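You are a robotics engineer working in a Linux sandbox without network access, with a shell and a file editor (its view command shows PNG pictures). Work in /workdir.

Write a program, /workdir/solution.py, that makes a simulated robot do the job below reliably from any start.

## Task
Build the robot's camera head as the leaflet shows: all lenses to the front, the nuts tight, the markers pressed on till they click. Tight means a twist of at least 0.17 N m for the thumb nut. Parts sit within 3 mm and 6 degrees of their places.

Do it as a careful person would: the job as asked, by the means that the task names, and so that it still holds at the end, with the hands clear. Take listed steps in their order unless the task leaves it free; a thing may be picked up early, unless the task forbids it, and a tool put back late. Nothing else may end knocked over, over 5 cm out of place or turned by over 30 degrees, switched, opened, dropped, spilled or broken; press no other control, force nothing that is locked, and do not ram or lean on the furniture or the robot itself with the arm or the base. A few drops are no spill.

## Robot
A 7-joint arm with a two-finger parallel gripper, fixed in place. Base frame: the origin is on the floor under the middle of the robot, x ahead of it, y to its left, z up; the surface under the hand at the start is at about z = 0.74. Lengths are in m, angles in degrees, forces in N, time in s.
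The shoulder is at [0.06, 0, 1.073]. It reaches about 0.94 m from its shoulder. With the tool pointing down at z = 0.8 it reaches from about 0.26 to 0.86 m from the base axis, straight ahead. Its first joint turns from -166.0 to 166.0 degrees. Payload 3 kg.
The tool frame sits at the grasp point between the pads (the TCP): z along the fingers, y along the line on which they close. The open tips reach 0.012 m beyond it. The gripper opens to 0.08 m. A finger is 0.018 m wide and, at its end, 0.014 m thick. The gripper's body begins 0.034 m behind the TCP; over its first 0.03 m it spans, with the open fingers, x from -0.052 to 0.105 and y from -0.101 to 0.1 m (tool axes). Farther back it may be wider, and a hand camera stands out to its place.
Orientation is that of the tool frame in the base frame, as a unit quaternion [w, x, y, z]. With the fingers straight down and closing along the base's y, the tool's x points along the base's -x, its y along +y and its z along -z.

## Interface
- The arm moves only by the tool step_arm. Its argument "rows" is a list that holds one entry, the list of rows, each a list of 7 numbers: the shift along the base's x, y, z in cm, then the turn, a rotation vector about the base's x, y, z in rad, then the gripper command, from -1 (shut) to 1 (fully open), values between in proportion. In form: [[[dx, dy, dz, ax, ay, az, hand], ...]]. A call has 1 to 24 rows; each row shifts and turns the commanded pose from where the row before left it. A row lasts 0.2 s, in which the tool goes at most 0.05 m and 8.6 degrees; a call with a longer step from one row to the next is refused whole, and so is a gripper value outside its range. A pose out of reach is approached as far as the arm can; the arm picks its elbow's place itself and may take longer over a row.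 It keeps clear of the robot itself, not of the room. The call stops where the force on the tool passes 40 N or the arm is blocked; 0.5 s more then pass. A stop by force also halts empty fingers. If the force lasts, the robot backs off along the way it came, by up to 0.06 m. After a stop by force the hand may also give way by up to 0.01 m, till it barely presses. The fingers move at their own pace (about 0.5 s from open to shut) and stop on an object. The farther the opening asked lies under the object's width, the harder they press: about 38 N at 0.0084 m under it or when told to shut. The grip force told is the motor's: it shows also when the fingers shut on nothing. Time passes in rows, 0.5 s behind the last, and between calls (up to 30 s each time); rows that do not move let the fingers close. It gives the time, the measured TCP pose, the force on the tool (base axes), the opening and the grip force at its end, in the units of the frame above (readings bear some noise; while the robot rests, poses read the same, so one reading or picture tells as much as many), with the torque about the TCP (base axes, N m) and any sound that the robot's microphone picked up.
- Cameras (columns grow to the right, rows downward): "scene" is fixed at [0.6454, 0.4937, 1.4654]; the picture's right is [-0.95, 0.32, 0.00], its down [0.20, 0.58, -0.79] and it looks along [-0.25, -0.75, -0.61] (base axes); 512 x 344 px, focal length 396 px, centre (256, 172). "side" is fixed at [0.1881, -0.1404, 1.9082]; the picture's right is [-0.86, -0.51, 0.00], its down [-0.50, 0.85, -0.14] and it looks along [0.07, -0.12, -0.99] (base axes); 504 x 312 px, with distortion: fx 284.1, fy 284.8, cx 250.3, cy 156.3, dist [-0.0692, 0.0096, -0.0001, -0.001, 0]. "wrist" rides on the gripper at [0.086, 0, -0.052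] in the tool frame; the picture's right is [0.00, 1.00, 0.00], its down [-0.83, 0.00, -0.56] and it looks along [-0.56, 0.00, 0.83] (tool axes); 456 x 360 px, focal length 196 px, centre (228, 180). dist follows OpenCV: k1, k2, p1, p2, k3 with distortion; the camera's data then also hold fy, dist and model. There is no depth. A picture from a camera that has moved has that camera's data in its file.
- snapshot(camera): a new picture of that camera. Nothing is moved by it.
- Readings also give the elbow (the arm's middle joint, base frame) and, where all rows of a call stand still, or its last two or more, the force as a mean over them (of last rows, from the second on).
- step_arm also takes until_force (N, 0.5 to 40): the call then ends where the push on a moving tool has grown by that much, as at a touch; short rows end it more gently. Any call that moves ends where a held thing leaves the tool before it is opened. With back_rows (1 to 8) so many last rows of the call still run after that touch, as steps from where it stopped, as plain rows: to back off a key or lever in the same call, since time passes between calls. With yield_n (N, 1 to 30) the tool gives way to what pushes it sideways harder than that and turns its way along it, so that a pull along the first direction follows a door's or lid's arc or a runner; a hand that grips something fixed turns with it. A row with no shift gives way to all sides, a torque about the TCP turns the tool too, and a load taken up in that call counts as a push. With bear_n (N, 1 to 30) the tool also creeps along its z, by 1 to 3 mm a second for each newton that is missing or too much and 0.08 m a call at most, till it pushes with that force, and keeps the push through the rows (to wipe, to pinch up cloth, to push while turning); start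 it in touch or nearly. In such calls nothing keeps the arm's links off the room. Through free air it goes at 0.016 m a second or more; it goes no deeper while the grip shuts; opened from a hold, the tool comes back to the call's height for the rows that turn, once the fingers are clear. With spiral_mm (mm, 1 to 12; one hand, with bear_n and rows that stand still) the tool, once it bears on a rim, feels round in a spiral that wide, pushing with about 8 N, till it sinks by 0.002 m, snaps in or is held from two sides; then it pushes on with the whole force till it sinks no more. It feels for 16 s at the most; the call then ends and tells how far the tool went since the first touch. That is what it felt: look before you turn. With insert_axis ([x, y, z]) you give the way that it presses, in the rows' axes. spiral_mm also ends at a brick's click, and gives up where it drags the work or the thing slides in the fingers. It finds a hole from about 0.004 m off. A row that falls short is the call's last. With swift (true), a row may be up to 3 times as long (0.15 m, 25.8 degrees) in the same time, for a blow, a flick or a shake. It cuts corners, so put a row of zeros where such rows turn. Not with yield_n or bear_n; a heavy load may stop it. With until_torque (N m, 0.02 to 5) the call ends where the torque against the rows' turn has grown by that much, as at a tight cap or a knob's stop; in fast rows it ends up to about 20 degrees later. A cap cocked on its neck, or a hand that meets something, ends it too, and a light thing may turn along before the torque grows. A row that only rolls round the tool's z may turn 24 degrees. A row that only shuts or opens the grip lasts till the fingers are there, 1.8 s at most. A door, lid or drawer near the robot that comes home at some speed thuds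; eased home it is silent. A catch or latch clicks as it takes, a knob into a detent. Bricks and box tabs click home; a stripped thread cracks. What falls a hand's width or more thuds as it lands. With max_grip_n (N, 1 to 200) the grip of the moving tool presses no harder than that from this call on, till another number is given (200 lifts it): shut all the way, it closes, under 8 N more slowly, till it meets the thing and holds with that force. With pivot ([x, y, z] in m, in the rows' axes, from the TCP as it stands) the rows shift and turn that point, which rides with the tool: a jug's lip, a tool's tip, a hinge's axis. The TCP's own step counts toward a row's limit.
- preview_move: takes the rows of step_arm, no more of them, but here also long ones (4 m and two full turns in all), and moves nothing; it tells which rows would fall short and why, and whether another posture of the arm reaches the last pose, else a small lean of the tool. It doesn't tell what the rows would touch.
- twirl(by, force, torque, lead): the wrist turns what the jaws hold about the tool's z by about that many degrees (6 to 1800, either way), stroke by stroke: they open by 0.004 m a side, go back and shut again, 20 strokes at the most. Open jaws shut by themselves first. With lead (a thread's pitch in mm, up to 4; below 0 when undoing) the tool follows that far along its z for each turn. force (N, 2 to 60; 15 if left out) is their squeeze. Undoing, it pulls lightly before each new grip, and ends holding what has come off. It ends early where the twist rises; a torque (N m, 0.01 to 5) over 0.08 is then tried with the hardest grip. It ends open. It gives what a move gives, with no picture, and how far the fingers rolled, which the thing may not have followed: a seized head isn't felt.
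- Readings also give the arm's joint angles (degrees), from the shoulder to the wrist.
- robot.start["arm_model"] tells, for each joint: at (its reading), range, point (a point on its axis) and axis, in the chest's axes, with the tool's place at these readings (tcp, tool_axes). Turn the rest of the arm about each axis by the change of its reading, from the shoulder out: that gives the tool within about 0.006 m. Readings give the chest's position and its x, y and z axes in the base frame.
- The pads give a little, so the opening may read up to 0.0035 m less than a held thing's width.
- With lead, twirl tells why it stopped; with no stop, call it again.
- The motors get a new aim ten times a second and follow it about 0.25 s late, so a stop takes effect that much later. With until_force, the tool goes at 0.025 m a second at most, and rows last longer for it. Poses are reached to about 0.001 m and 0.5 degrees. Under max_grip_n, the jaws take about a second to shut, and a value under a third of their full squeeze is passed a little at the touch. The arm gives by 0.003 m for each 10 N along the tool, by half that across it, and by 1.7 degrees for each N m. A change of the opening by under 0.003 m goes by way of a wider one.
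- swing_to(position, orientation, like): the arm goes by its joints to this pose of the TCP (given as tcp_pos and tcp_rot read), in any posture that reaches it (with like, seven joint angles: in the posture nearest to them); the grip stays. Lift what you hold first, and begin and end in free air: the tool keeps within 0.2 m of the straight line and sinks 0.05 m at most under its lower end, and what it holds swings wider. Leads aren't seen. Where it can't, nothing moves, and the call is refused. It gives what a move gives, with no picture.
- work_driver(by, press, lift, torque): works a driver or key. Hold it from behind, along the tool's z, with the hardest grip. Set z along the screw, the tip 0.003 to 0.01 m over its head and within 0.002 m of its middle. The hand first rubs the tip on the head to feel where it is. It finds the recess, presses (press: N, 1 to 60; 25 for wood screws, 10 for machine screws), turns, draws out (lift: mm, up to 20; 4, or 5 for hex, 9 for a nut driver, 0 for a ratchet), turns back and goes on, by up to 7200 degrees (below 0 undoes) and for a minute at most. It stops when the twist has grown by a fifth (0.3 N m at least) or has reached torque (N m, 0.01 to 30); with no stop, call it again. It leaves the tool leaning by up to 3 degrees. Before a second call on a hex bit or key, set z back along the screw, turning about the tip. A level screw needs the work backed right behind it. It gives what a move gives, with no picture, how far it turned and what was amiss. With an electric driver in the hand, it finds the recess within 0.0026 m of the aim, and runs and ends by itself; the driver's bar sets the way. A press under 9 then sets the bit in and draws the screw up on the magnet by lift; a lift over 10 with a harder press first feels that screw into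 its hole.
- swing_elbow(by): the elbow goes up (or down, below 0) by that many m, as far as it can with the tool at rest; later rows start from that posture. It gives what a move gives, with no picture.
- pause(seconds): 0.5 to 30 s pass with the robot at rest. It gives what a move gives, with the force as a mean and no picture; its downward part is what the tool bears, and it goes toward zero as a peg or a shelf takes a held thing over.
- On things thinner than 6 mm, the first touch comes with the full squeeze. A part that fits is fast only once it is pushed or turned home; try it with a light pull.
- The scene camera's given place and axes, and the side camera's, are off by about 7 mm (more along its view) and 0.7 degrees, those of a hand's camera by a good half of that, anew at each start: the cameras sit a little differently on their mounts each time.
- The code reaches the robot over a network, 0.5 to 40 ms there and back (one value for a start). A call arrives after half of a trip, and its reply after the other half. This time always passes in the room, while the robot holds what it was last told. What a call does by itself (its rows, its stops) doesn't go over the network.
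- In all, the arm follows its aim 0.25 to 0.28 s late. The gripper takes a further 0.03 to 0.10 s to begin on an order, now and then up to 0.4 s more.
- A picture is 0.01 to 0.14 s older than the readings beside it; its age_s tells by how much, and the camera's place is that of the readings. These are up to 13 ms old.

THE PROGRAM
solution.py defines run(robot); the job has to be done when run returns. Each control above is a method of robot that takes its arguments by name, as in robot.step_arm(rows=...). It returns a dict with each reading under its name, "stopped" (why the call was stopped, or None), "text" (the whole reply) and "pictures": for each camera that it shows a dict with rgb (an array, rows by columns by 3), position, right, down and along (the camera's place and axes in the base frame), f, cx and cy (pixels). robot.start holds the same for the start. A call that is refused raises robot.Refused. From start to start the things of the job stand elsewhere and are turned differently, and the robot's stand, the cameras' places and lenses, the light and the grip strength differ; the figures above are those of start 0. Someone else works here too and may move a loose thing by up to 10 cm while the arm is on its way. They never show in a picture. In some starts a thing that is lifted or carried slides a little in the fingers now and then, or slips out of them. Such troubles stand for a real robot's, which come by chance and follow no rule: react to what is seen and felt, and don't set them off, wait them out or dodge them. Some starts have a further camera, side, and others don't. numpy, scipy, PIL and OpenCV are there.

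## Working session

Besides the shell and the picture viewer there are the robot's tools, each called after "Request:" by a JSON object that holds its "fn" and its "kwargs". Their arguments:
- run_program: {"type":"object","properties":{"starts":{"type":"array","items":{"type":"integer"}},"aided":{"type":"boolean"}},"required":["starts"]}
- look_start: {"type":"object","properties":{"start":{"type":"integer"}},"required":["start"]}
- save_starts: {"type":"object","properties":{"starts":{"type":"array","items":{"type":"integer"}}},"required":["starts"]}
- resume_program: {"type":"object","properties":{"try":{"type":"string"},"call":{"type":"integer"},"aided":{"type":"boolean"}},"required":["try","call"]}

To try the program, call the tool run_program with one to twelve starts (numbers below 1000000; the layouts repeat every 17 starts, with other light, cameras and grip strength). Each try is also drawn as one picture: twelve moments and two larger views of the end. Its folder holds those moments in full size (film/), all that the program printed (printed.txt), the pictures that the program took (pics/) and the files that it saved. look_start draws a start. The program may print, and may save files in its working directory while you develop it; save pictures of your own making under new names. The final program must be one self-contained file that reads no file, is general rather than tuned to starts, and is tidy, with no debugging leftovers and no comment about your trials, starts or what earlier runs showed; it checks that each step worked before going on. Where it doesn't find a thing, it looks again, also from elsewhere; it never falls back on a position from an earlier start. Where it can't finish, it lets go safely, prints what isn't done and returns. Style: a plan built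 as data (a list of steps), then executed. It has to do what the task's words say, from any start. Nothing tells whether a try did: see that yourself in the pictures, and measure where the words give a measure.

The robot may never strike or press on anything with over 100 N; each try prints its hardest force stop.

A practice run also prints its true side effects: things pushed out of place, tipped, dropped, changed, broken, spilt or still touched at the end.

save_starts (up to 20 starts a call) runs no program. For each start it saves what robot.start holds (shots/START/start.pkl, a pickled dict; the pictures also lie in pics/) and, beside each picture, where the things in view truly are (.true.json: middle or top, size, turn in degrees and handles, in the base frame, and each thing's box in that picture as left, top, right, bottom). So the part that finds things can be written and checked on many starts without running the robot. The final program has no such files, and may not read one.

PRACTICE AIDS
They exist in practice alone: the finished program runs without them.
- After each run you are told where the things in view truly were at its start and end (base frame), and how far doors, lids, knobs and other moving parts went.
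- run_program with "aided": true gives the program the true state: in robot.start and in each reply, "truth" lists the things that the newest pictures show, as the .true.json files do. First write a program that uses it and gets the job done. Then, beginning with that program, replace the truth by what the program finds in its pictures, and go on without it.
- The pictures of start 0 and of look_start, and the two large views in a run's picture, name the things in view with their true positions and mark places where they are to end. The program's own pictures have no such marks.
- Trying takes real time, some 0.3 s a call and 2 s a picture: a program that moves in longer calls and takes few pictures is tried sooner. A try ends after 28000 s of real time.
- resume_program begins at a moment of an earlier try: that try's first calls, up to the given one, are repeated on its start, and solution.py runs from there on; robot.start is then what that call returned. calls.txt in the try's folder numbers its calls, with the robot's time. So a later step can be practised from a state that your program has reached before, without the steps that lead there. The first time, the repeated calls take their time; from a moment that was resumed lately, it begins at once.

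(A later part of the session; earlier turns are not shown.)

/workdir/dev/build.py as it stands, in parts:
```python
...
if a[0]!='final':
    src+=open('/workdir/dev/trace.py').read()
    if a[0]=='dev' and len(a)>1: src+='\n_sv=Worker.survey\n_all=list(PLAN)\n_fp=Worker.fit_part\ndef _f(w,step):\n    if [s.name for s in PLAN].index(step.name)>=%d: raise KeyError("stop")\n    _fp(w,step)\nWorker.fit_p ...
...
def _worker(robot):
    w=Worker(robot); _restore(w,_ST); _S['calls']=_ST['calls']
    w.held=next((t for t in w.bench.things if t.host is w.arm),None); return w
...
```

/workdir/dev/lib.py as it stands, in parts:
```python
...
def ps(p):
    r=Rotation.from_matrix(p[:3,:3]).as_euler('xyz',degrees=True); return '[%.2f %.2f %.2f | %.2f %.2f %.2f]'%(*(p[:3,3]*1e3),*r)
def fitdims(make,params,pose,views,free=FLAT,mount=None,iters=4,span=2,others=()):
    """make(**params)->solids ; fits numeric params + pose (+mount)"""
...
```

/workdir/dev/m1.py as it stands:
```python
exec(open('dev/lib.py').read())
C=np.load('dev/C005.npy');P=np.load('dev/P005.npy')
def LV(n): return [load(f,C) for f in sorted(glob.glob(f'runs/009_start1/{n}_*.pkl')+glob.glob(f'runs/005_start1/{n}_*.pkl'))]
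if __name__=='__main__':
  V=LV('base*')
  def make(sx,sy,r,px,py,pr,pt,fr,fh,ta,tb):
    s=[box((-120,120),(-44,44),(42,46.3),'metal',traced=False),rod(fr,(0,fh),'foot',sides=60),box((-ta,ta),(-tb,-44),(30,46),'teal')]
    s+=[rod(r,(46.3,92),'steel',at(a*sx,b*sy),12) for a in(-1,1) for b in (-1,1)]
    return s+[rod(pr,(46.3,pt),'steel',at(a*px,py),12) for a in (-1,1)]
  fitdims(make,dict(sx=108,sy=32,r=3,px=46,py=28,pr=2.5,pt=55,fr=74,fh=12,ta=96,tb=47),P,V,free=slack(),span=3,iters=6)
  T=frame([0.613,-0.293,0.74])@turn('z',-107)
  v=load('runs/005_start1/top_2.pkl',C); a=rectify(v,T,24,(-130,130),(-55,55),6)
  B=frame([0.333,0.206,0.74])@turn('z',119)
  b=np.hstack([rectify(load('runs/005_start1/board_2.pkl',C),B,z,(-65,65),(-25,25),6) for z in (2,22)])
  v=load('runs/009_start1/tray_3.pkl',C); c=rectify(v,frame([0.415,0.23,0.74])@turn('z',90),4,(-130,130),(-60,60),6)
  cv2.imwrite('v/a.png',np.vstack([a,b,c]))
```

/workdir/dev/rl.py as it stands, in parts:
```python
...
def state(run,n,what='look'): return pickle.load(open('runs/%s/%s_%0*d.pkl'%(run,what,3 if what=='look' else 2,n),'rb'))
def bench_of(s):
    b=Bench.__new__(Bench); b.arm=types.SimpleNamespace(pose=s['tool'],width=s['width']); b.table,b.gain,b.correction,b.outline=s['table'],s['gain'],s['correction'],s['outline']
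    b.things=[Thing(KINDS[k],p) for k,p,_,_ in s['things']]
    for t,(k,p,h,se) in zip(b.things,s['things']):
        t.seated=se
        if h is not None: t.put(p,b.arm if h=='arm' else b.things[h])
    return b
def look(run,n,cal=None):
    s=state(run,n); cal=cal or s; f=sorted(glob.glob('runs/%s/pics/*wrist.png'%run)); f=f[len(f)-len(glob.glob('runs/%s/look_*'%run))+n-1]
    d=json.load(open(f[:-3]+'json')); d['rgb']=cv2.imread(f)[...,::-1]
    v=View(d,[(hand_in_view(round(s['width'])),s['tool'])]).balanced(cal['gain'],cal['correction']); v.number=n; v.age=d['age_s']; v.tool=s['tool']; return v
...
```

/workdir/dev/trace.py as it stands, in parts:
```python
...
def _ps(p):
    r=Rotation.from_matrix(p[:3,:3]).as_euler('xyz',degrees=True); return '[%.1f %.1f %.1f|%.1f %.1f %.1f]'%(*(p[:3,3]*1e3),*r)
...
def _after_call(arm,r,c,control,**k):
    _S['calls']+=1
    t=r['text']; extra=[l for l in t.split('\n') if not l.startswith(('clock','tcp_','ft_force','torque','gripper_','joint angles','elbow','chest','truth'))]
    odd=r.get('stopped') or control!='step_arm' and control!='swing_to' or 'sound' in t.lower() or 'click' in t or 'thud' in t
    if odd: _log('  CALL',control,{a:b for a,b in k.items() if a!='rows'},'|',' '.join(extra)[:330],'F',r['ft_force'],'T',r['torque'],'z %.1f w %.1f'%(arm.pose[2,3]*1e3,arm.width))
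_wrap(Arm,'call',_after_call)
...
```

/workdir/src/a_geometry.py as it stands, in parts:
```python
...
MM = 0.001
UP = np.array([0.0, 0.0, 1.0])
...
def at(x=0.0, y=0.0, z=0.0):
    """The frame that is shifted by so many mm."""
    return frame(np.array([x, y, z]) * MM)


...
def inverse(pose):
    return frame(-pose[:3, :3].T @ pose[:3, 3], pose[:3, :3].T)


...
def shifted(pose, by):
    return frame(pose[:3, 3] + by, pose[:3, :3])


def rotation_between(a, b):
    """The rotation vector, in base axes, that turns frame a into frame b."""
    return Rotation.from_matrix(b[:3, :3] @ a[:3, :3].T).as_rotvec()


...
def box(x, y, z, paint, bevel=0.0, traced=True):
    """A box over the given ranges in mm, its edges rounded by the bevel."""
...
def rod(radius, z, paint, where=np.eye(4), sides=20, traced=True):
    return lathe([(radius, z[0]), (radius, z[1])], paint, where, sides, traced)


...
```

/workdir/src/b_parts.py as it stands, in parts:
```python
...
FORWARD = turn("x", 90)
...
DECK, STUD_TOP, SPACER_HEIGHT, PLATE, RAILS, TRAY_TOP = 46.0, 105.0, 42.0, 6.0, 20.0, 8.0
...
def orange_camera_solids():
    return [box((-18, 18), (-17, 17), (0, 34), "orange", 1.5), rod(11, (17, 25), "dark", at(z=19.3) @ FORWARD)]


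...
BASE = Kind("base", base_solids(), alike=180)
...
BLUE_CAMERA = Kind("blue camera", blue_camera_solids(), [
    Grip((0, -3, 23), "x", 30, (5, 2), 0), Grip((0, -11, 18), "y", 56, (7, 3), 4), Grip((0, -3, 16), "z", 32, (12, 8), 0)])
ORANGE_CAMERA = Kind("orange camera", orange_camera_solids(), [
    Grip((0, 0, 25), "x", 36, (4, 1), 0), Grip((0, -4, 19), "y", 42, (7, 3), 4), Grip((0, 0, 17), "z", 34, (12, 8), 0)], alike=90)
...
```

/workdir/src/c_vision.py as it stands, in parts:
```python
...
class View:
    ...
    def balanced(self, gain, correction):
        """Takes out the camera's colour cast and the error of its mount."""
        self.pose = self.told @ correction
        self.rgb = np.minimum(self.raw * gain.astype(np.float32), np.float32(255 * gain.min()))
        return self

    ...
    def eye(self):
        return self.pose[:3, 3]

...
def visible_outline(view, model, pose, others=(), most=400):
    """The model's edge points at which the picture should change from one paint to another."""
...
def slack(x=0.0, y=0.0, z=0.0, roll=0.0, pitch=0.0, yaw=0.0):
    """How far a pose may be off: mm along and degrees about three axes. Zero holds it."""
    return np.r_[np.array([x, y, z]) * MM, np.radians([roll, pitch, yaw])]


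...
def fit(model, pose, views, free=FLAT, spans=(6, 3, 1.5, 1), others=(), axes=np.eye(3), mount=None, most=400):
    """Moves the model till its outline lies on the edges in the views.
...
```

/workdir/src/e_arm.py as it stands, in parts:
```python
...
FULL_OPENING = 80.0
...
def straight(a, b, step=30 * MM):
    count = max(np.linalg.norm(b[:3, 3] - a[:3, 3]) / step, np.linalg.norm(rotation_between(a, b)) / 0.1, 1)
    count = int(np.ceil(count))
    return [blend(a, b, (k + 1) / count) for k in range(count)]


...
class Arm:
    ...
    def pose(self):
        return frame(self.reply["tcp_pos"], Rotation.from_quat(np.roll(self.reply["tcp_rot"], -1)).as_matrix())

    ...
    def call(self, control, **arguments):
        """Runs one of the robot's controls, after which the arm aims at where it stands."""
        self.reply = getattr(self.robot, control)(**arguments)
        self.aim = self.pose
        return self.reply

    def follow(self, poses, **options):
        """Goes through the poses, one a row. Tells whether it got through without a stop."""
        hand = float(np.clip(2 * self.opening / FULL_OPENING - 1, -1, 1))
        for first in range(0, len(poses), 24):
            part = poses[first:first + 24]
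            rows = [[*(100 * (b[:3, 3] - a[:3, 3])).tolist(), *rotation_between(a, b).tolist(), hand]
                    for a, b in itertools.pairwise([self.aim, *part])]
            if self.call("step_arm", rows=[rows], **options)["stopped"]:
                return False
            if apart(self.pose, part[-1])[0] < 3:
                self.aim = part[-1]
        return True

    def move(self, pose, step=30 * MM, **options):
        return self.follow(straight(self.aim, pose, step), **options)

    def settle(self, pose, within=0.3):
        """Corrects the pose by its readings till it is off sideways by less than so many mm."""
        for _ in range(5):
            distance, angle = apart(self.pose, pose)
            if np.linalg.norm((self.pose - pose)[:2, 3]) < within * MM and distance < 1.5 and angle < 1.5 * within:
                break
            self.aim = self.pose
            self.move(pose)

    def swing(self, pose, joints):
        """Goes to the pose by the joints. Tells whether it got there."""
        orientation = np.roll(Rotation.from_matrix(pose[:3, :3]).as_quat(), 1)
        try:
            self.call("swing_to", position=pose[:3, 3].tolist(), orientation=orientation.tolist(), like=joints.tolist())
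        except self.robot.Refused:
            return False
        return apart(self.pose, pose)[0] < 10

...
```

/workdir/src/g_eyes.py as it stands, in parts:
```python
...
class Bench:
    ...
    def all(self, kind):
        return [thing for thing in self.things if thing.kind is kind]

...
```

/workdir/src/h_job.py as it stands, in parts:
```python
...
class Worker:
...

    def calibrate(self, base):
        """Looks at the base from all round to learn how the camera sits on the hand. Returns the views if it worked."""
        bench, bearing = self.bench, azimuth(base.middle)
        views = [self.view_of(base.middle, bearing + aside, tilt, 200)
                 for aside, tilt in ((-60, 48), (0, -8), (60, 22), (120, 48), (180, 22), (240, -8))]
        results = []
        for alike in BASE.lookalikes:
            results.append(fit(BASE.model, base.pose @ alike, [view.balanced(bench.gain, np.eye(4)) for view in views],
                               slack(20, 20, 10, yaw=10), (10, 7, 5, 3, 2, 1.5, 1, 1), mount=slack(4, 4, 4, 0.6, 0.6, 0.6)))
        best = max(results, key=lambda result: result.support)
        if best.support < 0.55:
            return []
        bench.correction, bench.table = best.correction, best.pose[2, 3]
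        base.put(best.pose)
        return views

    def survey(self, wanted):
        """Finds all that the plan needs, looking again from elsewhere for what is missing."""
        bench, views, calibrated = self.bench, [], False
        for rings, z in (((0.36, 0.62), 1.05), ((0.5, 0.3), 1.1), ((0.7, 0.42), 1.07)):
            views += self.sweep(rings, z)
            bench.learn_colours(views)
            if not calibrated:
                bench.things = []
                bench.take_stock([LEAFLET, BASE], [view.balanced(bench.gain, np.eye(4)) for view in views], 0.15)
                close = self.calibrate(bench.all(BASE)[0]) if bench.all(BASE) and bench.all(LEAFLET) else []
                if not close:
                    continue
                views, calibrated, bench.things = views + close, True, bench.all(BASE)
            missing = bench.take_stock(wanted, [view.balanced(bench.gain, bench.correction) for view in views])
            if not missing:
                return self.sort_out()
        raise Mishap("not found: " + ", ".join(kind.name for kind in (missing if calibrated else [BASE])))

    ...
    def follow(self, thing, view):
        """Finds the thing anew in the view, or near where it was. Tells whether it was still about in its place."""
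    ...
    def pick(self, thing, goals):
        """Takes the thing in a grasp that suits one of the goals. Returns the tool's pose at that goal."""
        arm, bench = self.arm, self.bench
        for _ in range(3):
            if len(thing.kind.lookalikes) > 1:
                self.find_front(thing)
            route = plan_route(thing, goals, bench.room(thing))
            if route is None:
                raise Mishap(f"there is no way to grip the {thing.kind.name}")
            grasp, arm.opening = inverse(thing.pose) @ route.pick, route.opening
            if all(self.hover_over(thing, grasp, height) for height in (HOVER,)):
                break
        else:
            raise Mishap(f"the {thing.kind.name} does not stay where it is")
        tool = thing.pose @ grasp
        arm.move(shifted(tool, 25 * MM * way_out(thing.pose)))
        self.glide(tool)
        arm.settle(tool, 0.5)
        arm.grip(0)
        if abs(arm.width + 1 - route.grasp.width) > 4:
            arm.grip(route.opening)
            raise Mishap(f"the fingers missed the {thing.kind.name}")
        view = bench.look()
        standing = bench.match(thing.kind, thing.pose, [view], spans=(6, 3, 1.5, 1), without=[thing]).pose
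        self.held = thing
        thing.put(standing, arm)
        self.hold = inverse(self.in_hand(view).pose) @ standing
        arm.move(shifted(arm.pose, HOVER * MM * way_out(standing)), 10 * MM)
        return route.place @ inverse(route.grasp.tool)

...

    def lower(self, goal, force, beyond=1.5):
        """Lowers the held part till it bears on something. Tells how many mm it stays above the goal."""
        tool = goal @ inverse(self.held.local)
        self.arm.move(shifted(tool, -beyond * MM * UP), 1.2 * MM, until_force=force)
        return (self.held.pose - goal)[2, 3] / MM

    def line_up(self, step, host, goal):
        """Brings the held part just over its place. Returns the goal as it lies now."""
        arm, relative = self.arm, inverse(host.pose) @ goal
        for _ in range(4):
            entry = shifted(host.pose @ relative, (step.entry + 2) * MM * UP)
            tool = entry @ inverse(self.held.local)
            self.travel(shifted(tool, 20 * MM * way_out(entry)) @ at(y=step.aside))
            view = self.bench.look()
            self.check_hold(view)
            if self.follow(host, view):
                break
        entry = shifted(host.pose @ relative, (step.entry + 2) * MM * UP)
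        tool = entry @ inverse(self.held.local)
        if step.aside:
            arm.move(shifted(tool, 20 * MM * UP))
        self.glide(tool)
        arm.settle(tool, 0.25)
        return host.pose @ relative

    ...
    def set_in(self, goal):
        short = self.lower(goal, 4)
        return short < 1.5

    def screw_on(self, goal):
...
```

View /workdir/v/a.png

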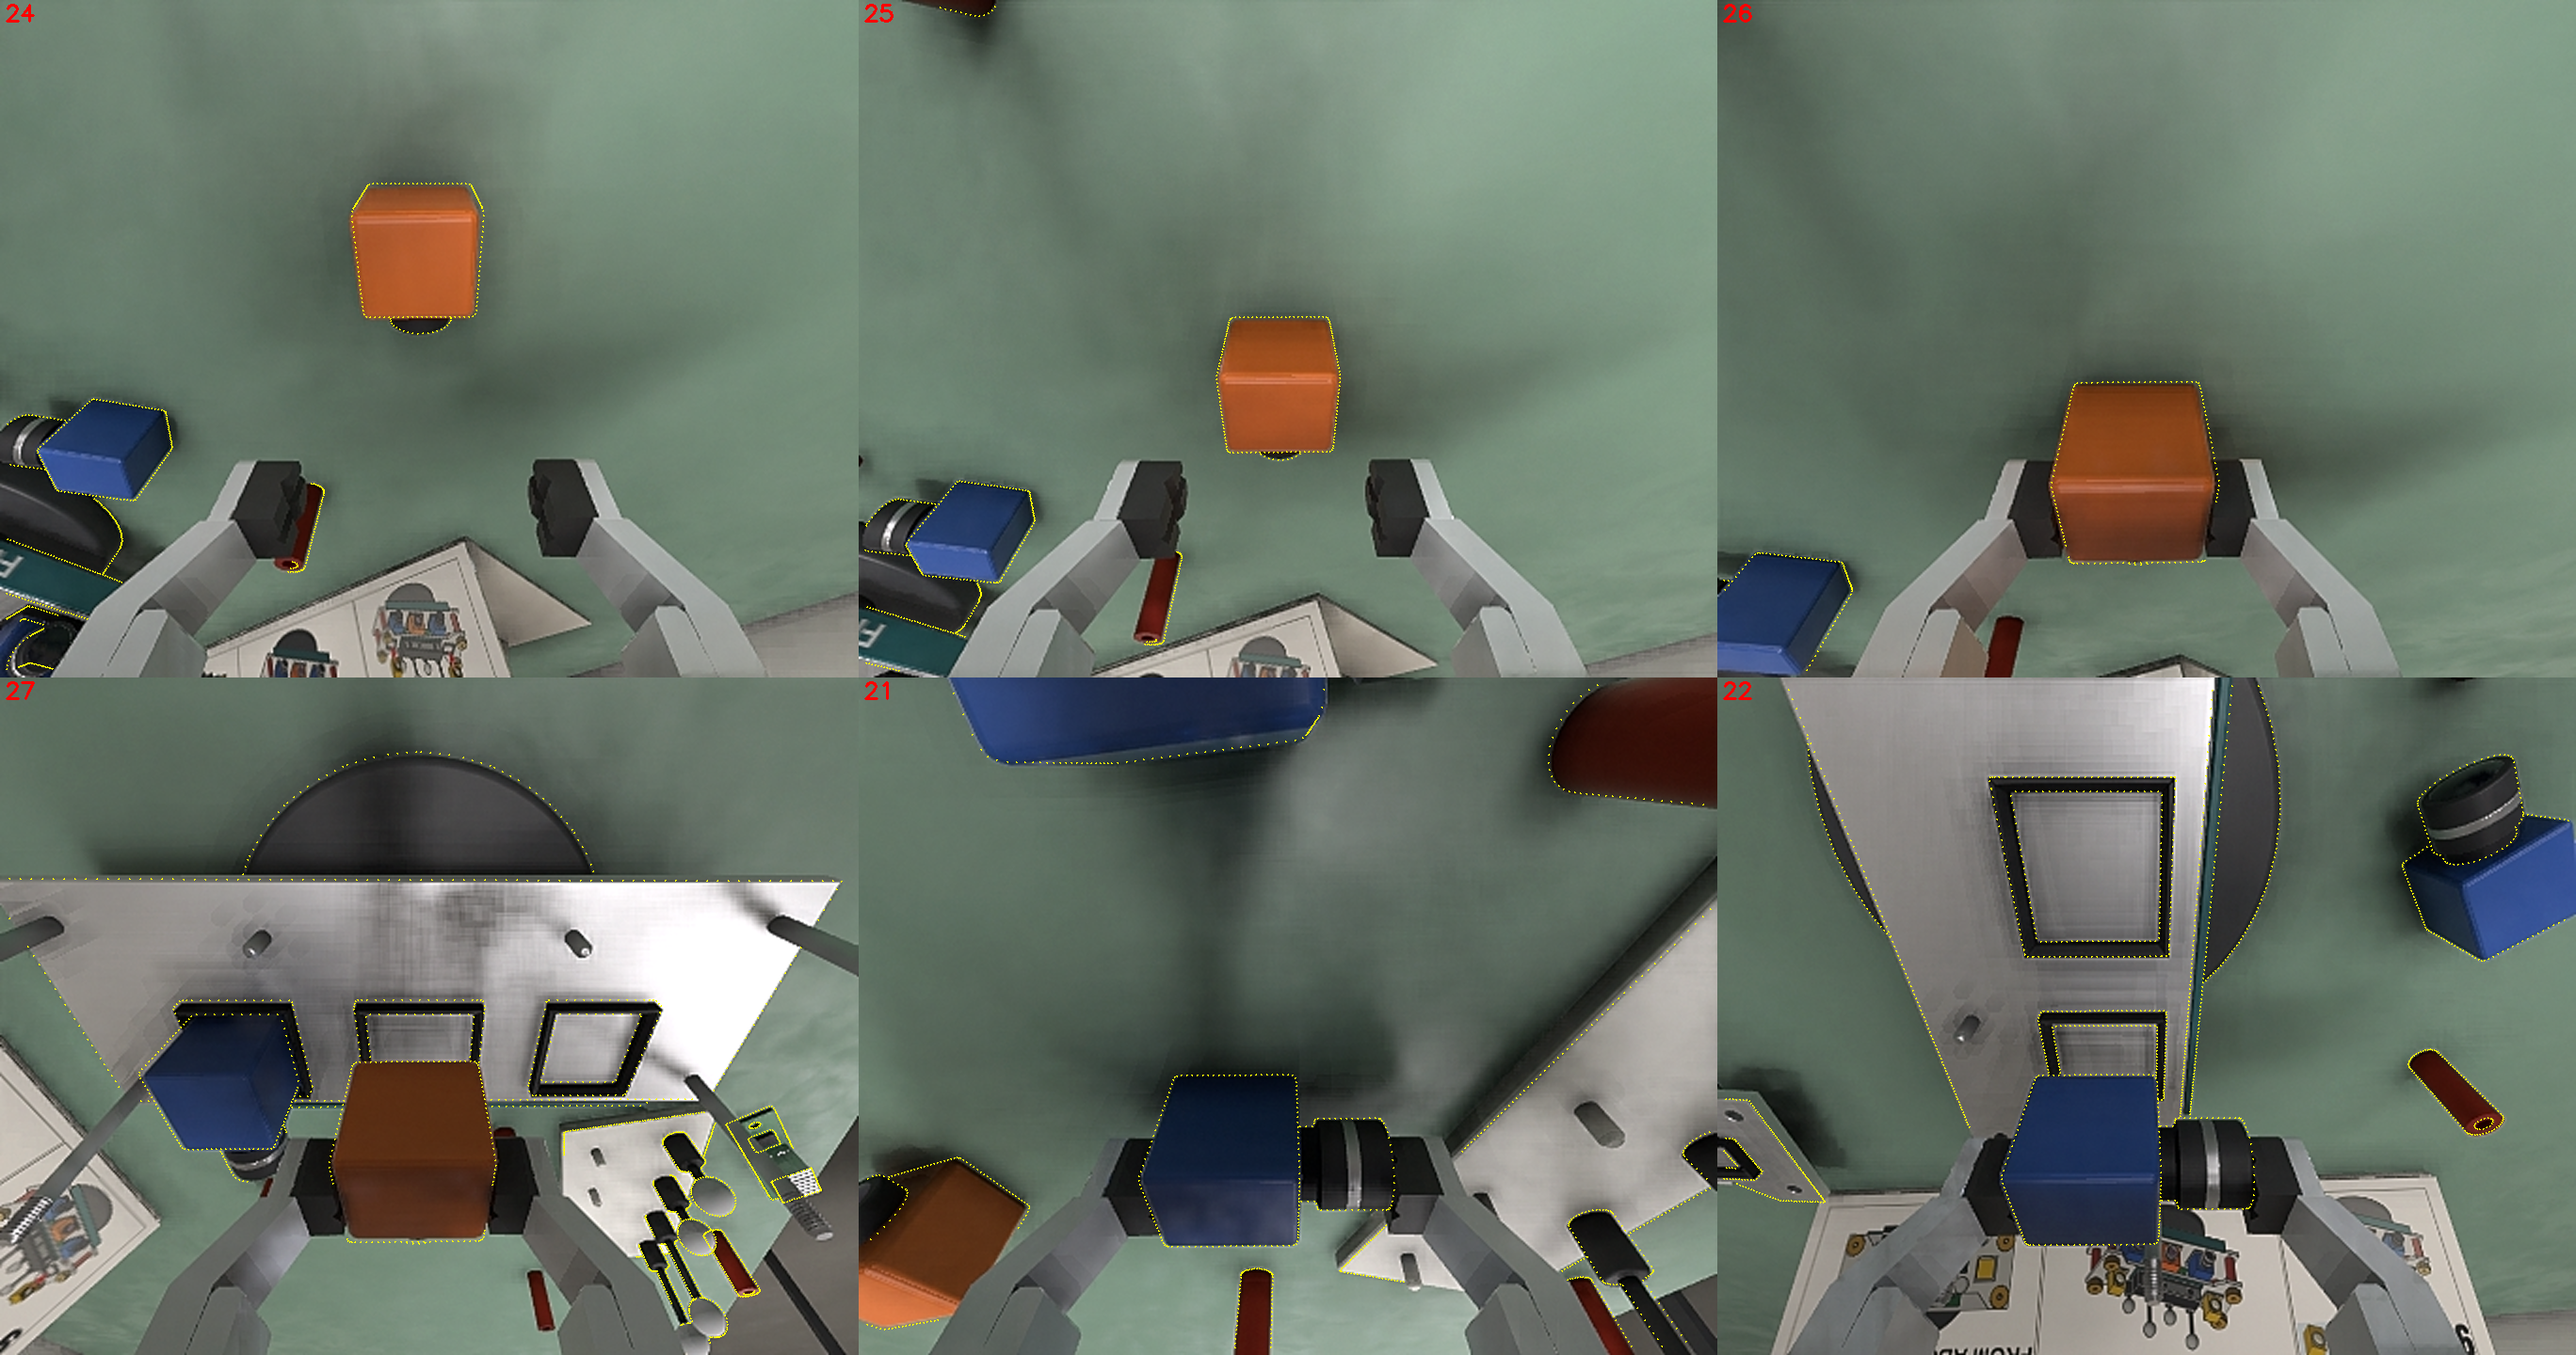

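```bash
cd /workdir && cat > /tmp/a.py <<'E'
exec(open('dev/rl.py').read())
R='012_start1'; S=state(R,29); b=bench_of(S); base=b.all(BASE)[0].pose
L={n:look(R,n,S) for n in range(1,30)}
for name,ns in (('cal',range(13,19)),('cal+far',list(range(1,19))),('cal+near',list(range(13,19))+[22,23,27,28,29]),('all',list(range(1,19))+[22,23,27,28,29])):
    V=[L[n].balanced(S['gain'],S['correction']) for n in ns]
    for v in V:
        if v.number>21:
            bb=bench_of(state(R,v.number)); v.blockers=v.blockers[:1]+[(t.kind.model,t.pose) for t in bb.things if t.kind in (BLUE_CAMERA,ORANGE_CAMERA)]
    V=[v for v in V if len(visible_outline(v,BASE.model,base).points)>30]
    f=fit(BASE.model,base,V,slack(20,20,10,yaw=10),(3,2,1.5,1,1),mount=slack(4,4,4,.6,.6,.6))
    print(name,[v.number for v in V],ps(f.pose),ps(f.correction),'%.2f'%f.support,np.round(f.spread[6:]*[1e3,1e3,1e3,57,57,57],2))
C=f.correction
V=[L[n].balanced(S['gain'],C) for n in (24,25,26)]
for v in V: v.blockers=v.blockers[:1]
p=bench_of(state(R,26)).all(ORANGE_CAMERA)[0].pose; p[2,3]=f.pose[2,3]
def mk(w,y0,y1,h,bev,l,r,zl): return [box((-w,w),(y0,y1),(0,h),'orange',bev),rod(r,(-y0,l),'dark',at(z=zl)@FORWARD)]
fitdims(lambda w,y0,h,bev,l:mk(w,y0,17,h,bev,l,11,19.3),dict(w=18,y0=-17,h=34,bev=1.5,l=25),p,V)
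fitdims(lambda y0,bev,l:mk(18,y0,17,34,bev,l,11,19.3),dict(y0=-17,bev=1.5,l=25),p,V)
fitdims(lambda y0,r,zl:mk(18,y0,17,34,2,25,r,zl),dict(y0=-17,r=11,zl=19.3),p,V)
E
python /tmp/a.py; ls runs/005_start1/*.pkl runs/009_start1/*.pkl | xargs -n1 basename | tr '\n' ' '; cat dev/m2.py
```

```text
cal [13, 14, 15, 16, 17, 18] [533.76 9.99 740.60 | 0.00 0.00 167.90] [2.71 -0.41 1.67 | 0.08 0.20 0.40] 0.88 [0.36 0.28 0.15 0.07 0.11 0.1 ]
cal+far [1, 2, 3, 4, 5, 6, 8, 9, 10, 11, 12, 13, 14, 15, 16, 17, 18] [533.72 10.00 740.58 | 0.00 0.00 168.06] [2.99 -0.88 1.61 | -0.05 0.15 0.22] 0.87 [0.08 0.13 0.13 0.02 0.02 0.01]
cal+near [13, 14, 15, 16, 17, 18, 22, 23, 27, 28, 29] [533.74 10.02 740.53 | 0.00 0.00 167.77] [3.06 -0.87 1.84 | -0.02 0.10 0.44] 0.85 [0.07 0.12 0.11 0.03 0.03 0.05]
all [1, 2, 3, 4, 5, 6, 8, 9, 10, 11, 12, 13, 14, 15, 16, 17, 18, 22, 23, 27, 28, 29] [533.70 9.97 740.62 | 0.00 0.00 168.00] [3.11 -1.05 1.67 | -0.08 0.12 0.22] 0.85 [0.04 0.09 0.1  0.01 0.01 0.01]
w=18.54(0.16) y0=-18.44(0.43) h=35.31(0.22) bev=5.69(0.34) l=24.99(0.29) | pose [621.86 325.70 740.62 | 0.00 0.00 42.54] support 0.80 rms 0.31
y0=-17.01(0.15) bev=2.61(0.05) l=24.03(0.15) | pose [622.69 325.12 740.62 | 0.00 0.00 42.37] support 0.86 rms 0.31
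y0=-16.12(0.10) r=10.46(0.36) zl=18.40(0.46) | pose [622.97 324.76 740.62 | 0.00 0.00 42.43] support 0.84 rms 0.35
baseL_0.pkl baseL_1.pkl baseL_2.pkl baseL_3.pkl baseL_4.pkl baseL_5.pkl baseL_6.pkl baseR_0.pkl baseR_1.pkl baseR_2.pkl baseR_3.pkl baseR_4.pkl baseR_5.pkl baseR_6.pkl base_0.pkl base_1.pkl base_2.pkl base_3.pkl base_4.pkl base_5.pkl base_6.pkl blue_0.pkl blue_1.pkl blue_2.pkl blue_3.pkl blue_4.pkl blue_5.pkl blue_6.pkl board_0.pkl board_1.pkl board_2.pkl board_3.pkl board_4.pkl board_5.pkl board_6.pkl hand_-0.5.pkl hand_-0.8.pkl hand_-1.pkl hand_0.5.pkl hand_0.pkl lamp_0.pkl lamp_1.pkl lamp_2.pkl lamp_3.pkl lamp_4.pkl lamp_5.pkl lamp_6.pkl nut_0.pkl nut_1.pkl nut_2.pkl nut_3.pkl nut_4.pkl nut_5.pkl nut_6.pkl orange_0.pkl orange_1.pkl orange_2.pkl orange_3.pkl orange_4.pkl orange_5.pkl orange_6.pkl sensor_0.pkl sensor_1.pkl sensor_2.pkl sensor_3.pkl sensor_4.pkl sensor_5.pkl sensor_6.pkl spacer_0.pkl spacer_1.pkl spacer_2.pkl spacer_3.pkl spacer_4.pkl spacer_5.pkl spacer_6.pkl top_0.pkl top_1.pkl top_2.pkl top_3.pkl top_4.pkl top_5.pkl top_6.pkl tray_0.pkl tray_1.pkl tray_2.pkl tray_3.pkl tray_4.pkl tray_5.pkl tray_6.pkl base_0.pkl base_1.pkl base_10.pkl base_2.pkl base_3.pkl base_4.pkl base_5.pkl base_6.pkl base_7.pkl base_8.pkl base_9.pkl lamp_0.pkl lamp_1.pkl lamp_2.pkl lamp_3.pkl lamp_4.pkl lamp_5.pkl nut_0.pkl nut_1.pkl nut_2.pkl nut_3.pkl sensor_0.pkl sensor_1.pkl sensor_2.pkl sensor_3.pkl sensor_4.pkl sensor_5.pkl sensor_6.pkl top_0.pkl top_1.pkl top_2.pkl top_3.pkl top_4.pkl top_5.pkl top_6.pkl tray_0.pkl tray_1.pkl tray_2.pkl tray_3.pkl tray_4.pkl tray_5.pkl __name__='x';exec(open('dev/m1.py').read())
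out=[]
def go(name,make,par,pose,V,free=FLAT,show=(0,3),s=3,span=3):
    print(name,end=': '); p,Q=fitdims(make,par,pose,V,free=free,span=span,iters=6); m=Model(make(**p))
    out.extend(draw(V[i],[(m,Q)],s,size=(400,330)) for i in show); return p,Q
def W(x,y,yaw): return frame([x,y,.74])@turn('z',yaw)
def top(z,a,b,n,x1,x2,hx,hy,hr,lx,ly,lw,lwall,rim,sy,sw,sd,swall,srim,p1,p2,py,pr,pt):
    global RIM
    s=[box((-a,a),(-n,n),(z-.3,z),'metal')]+[prism([(k*x1,-n),(k*x2,-b),(k*a,-b),(k*a,b),(k*x2,b),(k*x1,n)],(z-.3,z),'metal') for k in (-1,1)]
    s+=[rod(hr,(z-.1,z+.02),'steel',at(i*hx,j*hy)) for i in(-1,1) for j in (-1,1)]
    RIM=rim; s+=pocket(-lx,ly,lw,lw,z,'dark',lwall)+pocket(lx,ly,lw,lw,z,'dark',lwall); RIM=srim; s+=pocket(0,sy,sw,sd,z,'teal',swall)
    return s+[rod(pr,(z,pt),'steel',at(x,py),12) for x in (-p2,-p1,p1,p2)]+[box((-72,72),(-45,45),(0,4),'metal',traced=False)]
go('top',top,dict(z=26,a=120,b=44,n=27,x1=78,x2=94,hx=108,hy=32,hr=4,lx=84,ly=0,lw=24,lwall=3,rim=5,sy=-11,sw=112,sd=26,swall=3,srim=4,p1=18,p2=54,py=18,pr=2.5,pt=35),W(.613,-.293,-107.3),LV('top'),s=1.2,show=(2,4))
def board(a,b,t,hx,hr,cx,cw,ch,sa,sb,sh):
    return [box((-a,a),(-b,b),(0,t),'green')]+[box((k*cx-cw,k*cx+cw),(-cw,cw),(t,ch),'dark') for k in (-1,1)]+[rod(hr,(t-.1,t+.02),'table',at(k*hx,0)) for k in (-1,1)]+[box((-sa,sa),(-sb,sb),(t,sh),'metal')]
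go('board',board,dict(a=55,b=13,t=2,hx=47,hr=3.2,cx=30,cw=6,ch=4,sa=16,sb=11,sh=22),W(.333,.206,119),LV('board'),s=2.4,show=(0,2))
def cam(paint):
  def f(a,b,h,lz,lr,le):
    return [box((-a,a),(-b,b),(0,h),paint,1.5),rod(lr,(b,le),'dark',at(z=lz)@FORWARD)]
  return f
go('orange',cam('orange'),dict(a=18,b=17,h=34,lz=17,lr=10,le=25),W(.625,.322,42)@at(y=4),LV('orange'))
def blue(a,b,h,lz,lr,le,nr,ne):
    return [box((-a,a),(-b,b),(0,h),'blue',1.5),rod(nr,(b,ne),'dark',at(z=lz)@FORWARD),rod(lr,(ne,le),'dark',at(z=lz)@FORWARD)]
go('blue',blue,dict(a=15,b=17,h=32,lz=16,lr=11,le=39,nr=9,ne=22),W(.53,.245,-69)@at(y=11),LV('blue'))
def lamp(a,b,h,lz,lr,le): return [box((-a,a),(-b,b),(0,h),'yellow',1.),rod(lr,(b,le),'metal',at(z=lz)@FORWARD)]
go('lamp',lamp,dict(a=11,b=11,h=30,lz=18,lr=9,le=14),W(.365,-.432,-112)@at(y=1.5),LV('lamp'),show=(2,9),s=4)
def spacer(r,h,hr): return [rod(r,(0,h),'red'),rod(hr,(h-.1,h+.02),'bore')]
go('spacer',spacer,dict(r=7.5,h=42,hr=3.6),W(.499,.357,0),LV('spacer'),free=slack(9,9),s=4)
def nut(r,h,z0,hr): return [rod(r,(z0,h),'brass'),rod(7,(0,z0),'brass',traced=False),rod(hr,(h-.1,h+.02),'bore')]
go('nut',nut,dict(r=12,h=15,z0=5,hr=3),W(.421,-.292,0),LV('nut')[:-1],free=slack(9,9),show=(1,8),s=6)
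def sensor(a,b,h): return [box((-a,a),(-b,b),(0,h),'dark',3)]
V=[load(f,C) for f in sorted(glob.glob('runs/009_start1/sensor_*.pkl'))]
go('sensor',sensor,dict(a=55,b=12,h=27),W(.569,-.497,-24),V,s=2,show=(0,4))
cv2.imwrite('v/a.png',np.vstack([np.hstack(out[i:i+4]) for i in range(0,16,4)]))
```

```bash
cd /workdir && cat > dev/x1.py <<'E'
def run(robot):
    w=_worker(robot); arm=w.arm; base=w.bench.all(BASE)[0]; goal=base.pose@at(0,-16-2.2,DECK)
    _log_=globals()['_log']; globals()['_log']=lambda *a:None
    def rep(tag,t0=None):
        d=inverse(goal)@w.held.pose; r=arm.reply
        extra=[l for l in r['text'].split('\n') if not l.startswith(('clock','tcp_','ft_force','torque','gripper_','joint','elbow','chest','truth','mean'))]
        print(tag,'t%.1f'%r['clock'],_ps(d),'F',r.get('mean force',r['ft_force']),'|',r['stopped'],'|',' '.join(extra)[:400], [k for k in r if k not in ('text','pictures','clock','tcp_pos','tcp_rot','ft_force','torque','gripper_width','gripper_force','joint angles','elbow','chest position','chest axes','stopped','truth',"joints allow a turn about the tool's z of",'mean force')])
    def to(p):
        arm.swing(p,arm.joints)
    for mode,opt in (('guard',None),('yield',dict(bear_n=6,yield_n=2)),('spiral',dict(bear_n=8,spiral_mm=3))):
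        for dx,dy in ((0,0),(2,0),(0,-2.2),(2.5,2.5))[:2 if opt is None else 4]:
            tool=goal@at(dx,dy)@inverse(w.held.local)
            arm.aim=arm.pose; arm.move(shifted(arm.pose,15*MM*UP)); 
            to(shifted(tool,25*MM*UP)); arm.move(shifted(tool,7*MM*UP),5*MM); rep('%s %s %s start'%(mode,dx,dy))
            if opt is None: arm.move(shifted(tool,-3*MM*UP),2.5*MM,until_force=4); rep('   end'); arm.follow([arm.aim]*3); rep('   still')
            else: arm.follow([arm.aim]*8,**opt); rep('   end')
    arm.aim=arm.pose; arm.move(shifted(arm.pose,25*MM*UP)); globals()['_log']=_log_
    w.follow(base,w.bench.look())
E
python dev/build.py at 012_start1 look_027 dev/x1.py
```

```text
resume at call 83
1582 lines
```

Request:
{"fn": "resume_program", "kwargs": {"try": "012_start1", "call": 83, "aided": true}}

```text
start 1: the program ran to its end; ended at 175 s after 44 calls; force stops 0; side effects: ch heat is still touched; picture: runs/014_start1/film.png
truly, at the start (base frame, m): head base middle [0.534, 0.01, 0.793], turned 168.0 degrees; blue camera middle [0.565, 0.148, 0.756], turned -64.0 degrees; blue camera middle [0.53, 0.245, 0.756], turned -69.0 degrees; orange camera middle [0.625, 0.322, 0.757], turned 42.0 degrees; circuit board middle [0.333, 0.206, 0.751], turned 119.0 degrees; spacer middle [0.348, 0.313, 0.761], turned 132.0 degrees; spacer middle [0.499, 0.357, 0.761], turned 164.0 degrees; spacer middle [0.509, 0.143, 0.761], turned 87.0 degrees; spacer middle [0.674, 0.162, 0.761], turned -146.0 degrees; top plate middle [0.613, -0.293, 0.768], turned -107.0 degrees; depth sensor middle [0.569, -0.497, 0.753], turned -24.0 degrees; yellow lamp middle [0.384, -0.352, 0.755], turned -176.0 degrees; yellow lamp middle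 [0.365, -0.432, 0.755], turned -112.0 degrees; thumb nut middle [0.427, -0.127, 0.747], turned 124.0 degrees; thumb nut middle [0.417, -0.215, 0.747], turned -80.0 degrees; thumb nut middle [0.421, -0.292, 0.747], turned -75.0 degrees
truly, at the end (base frame, m): head base middle [0.534, 0.01, 0.793], turned 168.0 degrees; blue camera middle [0.565, 0.148, 0.756], turned -64.0 degrees; blue camera middle [0.599, 0.023, 0.802], turned 168.0 degrees; orange camera middle [0.538, 0.03, 0.828], turned 168.0 degrees; circuit board middle [0.333, 0.206, 0.751], turned 119.0 degrees; spacer middle [0.348, 0.313, 0.761], turned 132.0 degrees; spacer middle [0.499, 0.357, 0.761], turned 164.0 degrees; spacer middle [0.509, 0.143, 0.761], turned 87.0 degrees; spacer middle [0.674, 0.162, 0.761], turned -146.0 degrees; top plate middle [0.613, -0.293, 0.768], turned -107.0 degrees; depth sensor middle [0.569, -0.497, 0.753], turned -24.0 degrees; yellow lamp middle [0.384, -0.352, 0.755], turned -176.0 degrees; yellow lamp middle [0.365, -0.432, 0.755], turned -112.0 degrees; thumb nut middle [0.427, -0.127, 0.747], turned 124.0 degrees; thumb nut middle [0.417, -0.215, 0.747], turned -80.0 degrees; thumb nut middle [0.421, -0.292, 0.747], turned -75.0 degrees
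end t127.2 [1.9 -0.2 4.7|-0.0 -0.2 -0.4] F [-0.72, 0.53, 4.07] | None |  []
yield 0 -2.2 start t130.1 [-1.1 -2.6 6.8|-0.3 0.2 -0.4] F [0.0, 0.4, -0.4] | None |  []
   end t132.2 [-1.7 -2.6 4.8|-0.5 0.2 -0.2] F [-0.93, -0.31, 4.64] | None |  []
yield 2.5 2.5 start t135.1 [1.9 2.6 7.0|-0.3 0.2 -0.4] F [-0.8, 0.1, -0.6] | None |  []
   end t137.2 [1.8 2.5 4.8|0.0 0.1 -0.4] F [-1.23, 0.15, 4.33] | None |  []
spiral 0 0 start t140.1 [-0.4 -0.1 6.9|-0.1 0.1 -0.4] F [-1.0, -0.6, -0.5] | None |  []
   end t145.7 [-0.8 0.1 0.0|-0.2 -0.0 1.7] F [0.39, -0.3, 6.5] | stopped in row 8: it sank and bears again, or is held from two sides; the commanded pose is now the measured one | the tool went since the first touch: [0.0005, -0.0004, 0.0001] stopped in row 8: it sank and bears again, or is held from two sides; the commanded pose is now the measured one ['the tool went since the first touch', 'stopped in row 8']
spiral 2 0 start t148.6 [2.1 0.4 6.1|0.1 0.3 -0.0] F [-0.4, -0.2, 0.4] | None |  []
   end t158.1 [-0.3 -0.4 -0.1|0.2 0.3 -0.1] F [0.8, 0.04, 6.62] | stopped in row 8: it sank and bears again, or is held from two sides; the commanded pose is now the measured one | the tool went since the first touch: [0.0027, 0.0002, -0.0049] stopped in row 8: it sank and bears again, or is held from two sides; the commanded pose is now the measured one ['the tool went since the first touch', 'stopped in row 8']
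spiral 0 -2.2 start t161.0 [0.1 -2.1 6.6|-0.2 -0.0 -0.1] F [-0.8, 0.5, -1.2] | None |  []
   end t167.4 [-1.1 0.4 -0.2|-0.1 0.1 0.5] F [-0.45, -0.97, 6.54] | stopped in row 8: it sank and bears again, or is held from two sides; the commanded pose is now the measured one | the tool went since the first touch: [0.0005, -0.0013, -0.0028] stopped in row 8: it sank and bears again, or is held from two sides; the commanded pose is now the measured one ['the tool went since the first touch', 'stopped in row 8']
spiral 2.5 2.5 start t170.3 [2.2 2.7 6.8|-0.1 -0.1 0.0] F [0.5, -0.3, -0.8] | None |  []
   end t174.4 [-0.4 0.2 0.0|-0.0 0.4 0.0] F [-0.11, 0.49, 5.77] | stopped in row 8: it sank and bears again, or is held from two sides; the commanded pose is now the measured one | the tool went since the first touch: [0.0025, 0.0018, -0.005] stopped in row 8: it sank and bears again, or is held from two sides; the commanded pose is now the measured one ['the tool went since the first touch', 'stopped in row 8']
 127  175.1   match base [1] q 0.80 e 213 d [0.1 -0.6 0.0|0.0 0.0 0.1]
```

```bash
cd /workdir && head -20 runs/014_start1/printed.txt | cut -c1-420
```

```text
guard 0 0 start t108.8 [-0.0 0.3 7.5|0.0 -0.1 -0.4] F [-0.2, -0.2, -0.9] | None |  []
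   end t110.5 [-0.7 0.1 -0.0|-0.0 0.0 -0.4] F [-0.3, -1.2, 0.8] | stopped in row 5: the force on the tool changed by as much as was asked; the commanded pose now lies on the row's line, as far along as the tool got | stopped in row 5: the force on the tool changed by as much as was asked; the commanded pose now lies on the row's line, as far along as the tool got ['stopped in row 5']
   still t111.7 [-0.7 0.1 -0.0|-0.0 0.0 -0.4] F [-0.36, -0.07, 0.32] | None |  []
guard 2 0 start t114.5 [1.3 0.4 6.3|0.0 -0.1 -0.4] F [-0.9, -0.4, -0.8] | None |  []
   end t116.0 [0.7 0.2 3.8|0.1 0.0 -0.2] F [0.5, 0.6, 2.0] | stopped in row 5: the force on the tool changed by as much as was asked; the commanded pose now lies on the row's line, as far along as the tool got | stopped in row 5: the force on the tool changed by as much as was asked; the commanded pose now lies on the row's line, as far along as the tool got ['stopped in row 5']
   still t117.2 [0.4 0.1 3.5|0.0 -0.1 -0.2] F [2.14, -0.29, 1.23] | None |  []
yield 0 0 start t120.0 [-0.3 0.2 6.4|0.0 -0.1 0.2] F [0.1, 0.1, -1.0] | None |  []
   end t122.2 [-0.7 -0.1 -0.1|-0.1 0.2 0.2] F [-0.58, 0.29, 3.02] | None |  []
yield 2 0 start t125.1 [2.7 -0.7 7.0|0.1 0.0 -0.4] F [0.0, -0.6, -0.8] | None |  []
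   end t127.2 [1.9 -0.2 4.7|-0.0 -0.2 -0.4] F [-0.72, 0.53, 4.07] | None |  []
yield 0 -2.2 start t130.1 [-1.1 -2.6 6.8|-0.3 0.2 -0.4] F [0.0, 0.4, -0.4] | None |  []
   end t132.2 [-1.7 -2.6 4.8|-0.5 0.2 -0.2] F [-0.93, -0.31, 4.64] | None |  []
yield 2.5 2.5 start t135.1 [1.9 2.6 7.0|-0.3 0.2 -0.4] F [-0.8, 0.1, -0.6] | None |  []
   end t137.2 [1.8 2.5 4.8|0.0 0.1 -0.4] F [-1.23, 0.15, 4.33] | None |  []
spiral 0 0 start t140.1 [-0.4 -0.1 6.9|-0.1 0.1 -0.4] F [-1.0, -0.6, -0.5] | None |  []
   end t145.7 [-0.8 0.1 0.0|-0.2 -0.0 1.7] F [0.39, -0.3, 6.5] | stopped in row 8: it sank and bears again, or is held from two sides; the commanded pose is now the measured one | the tool went since the first touch: [0.0005, -0.0004, 0.0001] stopped in row 8: it sank and bears again, or is held from two sides; the commanded pose is now the measured one ['the tool went since the first touch', 'stopped in row 8']
spiral 2 0 start t148.6 [2.1 0.4 6.1|0.1 0.3 -0.0] F [-0.4, -0.2, 0.4] | None |  []
   end t158.1 [-0.3 -0.4 -0.1|0.2 0.3 -0.1] F [0.8, 0.04, 6.62] | stopped in row 8: it sank and bears again, or is held from two sides; the commanded pose is now the measured one | the tool went since the first touch: [0.0027, 0.0002, -0.0049] stopped in row 8: it sank and bears again, or is held from two sides; the commanded pose is now the measured one ['the tool went since the first touch', 'stopped in row 8']
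spiral 0 -2.2 start t161.0 [0.1 -2.1 6.6|-0.2 -0.0 -0.1] F [-0.8, 0.5, -1.2] | None |  []
   end t167.4 [-1.1 0.4 -0.2|-0.1 0.1 0.5] F [-0.45, -0.97, 6.54] | stopped in row 8: it sank and bears again, or is held from two sides; the commanded pose is now the measured one | the tool went since the first touch: [0.0005, -0.0013, -0.0028] stopped in row 8: it sank and bears again, or is held from two sides; the commanded pose is now the measured one ['the tool went since the first touch', 'stopped in row 8']
```

```bash
cd /workdir
python - <<'E'
import re
def sub(f,a,b):
    s=open(f).read(); assert s.count(a)==1,(f,a,s.count(a)); open(f,'w').write(s.replace(a,b))
f='src/e_arm.py'; s=open(f).read()
s=s[:s.index('    def follow(self, poses')]+'''    def follow(self, poses, **options):
        """Goes through the poses, one a row. Tells whether it got through without a stop."""
        hand = float(np.clip(2 * self.opening / FULL_OPENING - 1, -1, 1))
        for first in range(0, len(poses), 24):
            part = poses[first:first + 24]
            rows = [[*(100 * (b[:3, 3] - a[:3, 3])).tolist(), *rotation_between(a, b).tolist(), hand]
                    for a, b in itertools.pairwise([self.aim, *part])]
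            if self.call("step_arm", rows=[rows], **options)["stopped"]:
                return False
            self.aim = part[-1]
        return True

    def move(self, pose, step=30 * MM, **options):
        """Goes straight to the pose from where the readings say that the tool is."""
        self.aim = self.pose
        return self.follow(straight(self.aim, pose, step), **options)

    def bear(self, force, **options):
        """Presses straight down with this force."""
        self.follow([self.aim] * 8, bear_n=force, insert_axis=[0, 0, -1], **options)
        self.aim = self.pose

'''+s[s.index('    def swing(self'):]
open(f,'w').write(s)
sub('src/b_parts.py','(0, 34), "orange", 1.5)','(0, 34), "orange", 2.5)')
f='src/h_job.py'
sub(f,'''    def calibrate(self, base):''','''    def calibrate(self, base, far_views):''')
sub(f,'''        results = []
        for alike in BASE.lookalikes:
            results.append(fit(BASE.model, base.pose @ alike, [view.balanced(bench.gain, np.eye(4)) for view in views],
                               slack(20, 20, 10, yaw=10), (10, 7, 5, 3, 2, 1.5, 1, 1), mount=slack(4, 4, 4, 0.6, 0.6, 0.6)))
        best = max(results, key=lambda result: result.support)
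        if best.support < 0.55:
            return []
''','''
        def solve(pose, correction, used, spans):
            return fit(BASE.model, pose, [view.balanced(bench.gain, correction) for view in used],
                       slack(20, 20, 10, yaw=10), spans, mount=slack(4, 4, 4, 0.6, 0.6, 0.6))

        best = max((solve(base.pose @ alike, np.eye(4), views, (10, 7, 5, 3, 2, 1.5, 1)) for alike in BASE.lookalikes),
                   key=lambda result: result.support)
        if best.support < 0.65:
            return []
        far_views = [view for view in far_views
                     if fit(BASE.model, best.pose, [view.balanced(bench.gain, best.correction)], slack(), (2,)).support > 0.4]
        best = solve(best.pose, best.correction, views + far_views, (3, 2, 1.5, 1, 1))
''')
sub(f,'self.calibrate(bench.all(BASE)[0])','self.calibrate(bench.all(BASE)[0], views)')
sub(f,'''        arm.settle(tool, 0.5)
''','')
sub(f,'''        self.arm.move(shifted(tool, -beyond * MM * UP), 1.2 * MM, until_force=force)
''','''        heights = np.arange(self.arm.pose[2, 3] - tool[2, 3] - 2.2 * MM, -beyond * MM, -2.2 * MM)
        self.arm.aim = self.arm.pose
        self.arm.follow([shifted(tool, z * UP) for z in [*heights, -beyond * MM]], until_force=force)
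''')
sub(f,'''        arm.settle(tool, 0.25)
''','')
sub(f,'beyond=1.5','beyond=3.0')
sub(f,'''        short = self.lower(goal, 4)
        return short < 1.5
''','''        for _ in range(2):
            if self.lower(goal, 4) < 1.5:
                return True
            self.arm.bear(8, spiral_mm=4)
        return (self.held.pose - goal)[2, 3] / MM < 1.5
''')
s=open(f).read().replace('step.entry + 2','step.entry + 4'); open(f,'w').write(s)
f='dev/trace.py'; s=open(f).read()
s=re.sub(r"_wrap\(Arm,'settle'.*\n","",s)
s=s.replace("'elbow','chest','truth')","'elbow','chest','truth','joints allow','mean force')").replace("' '.join(extra)[:330]","' '.join(extra).replace('the force on the tool changed by as much as was asked','TOUCH').replace(\"; the commanded pose now lies on the row's line, as far along as the tool got\",'').replace('; the commanded pose is now the measured one','')[:400]")
open(f,'w').write(s)
E
python dev/build.py dev 9
```

```text
1569 lines
```

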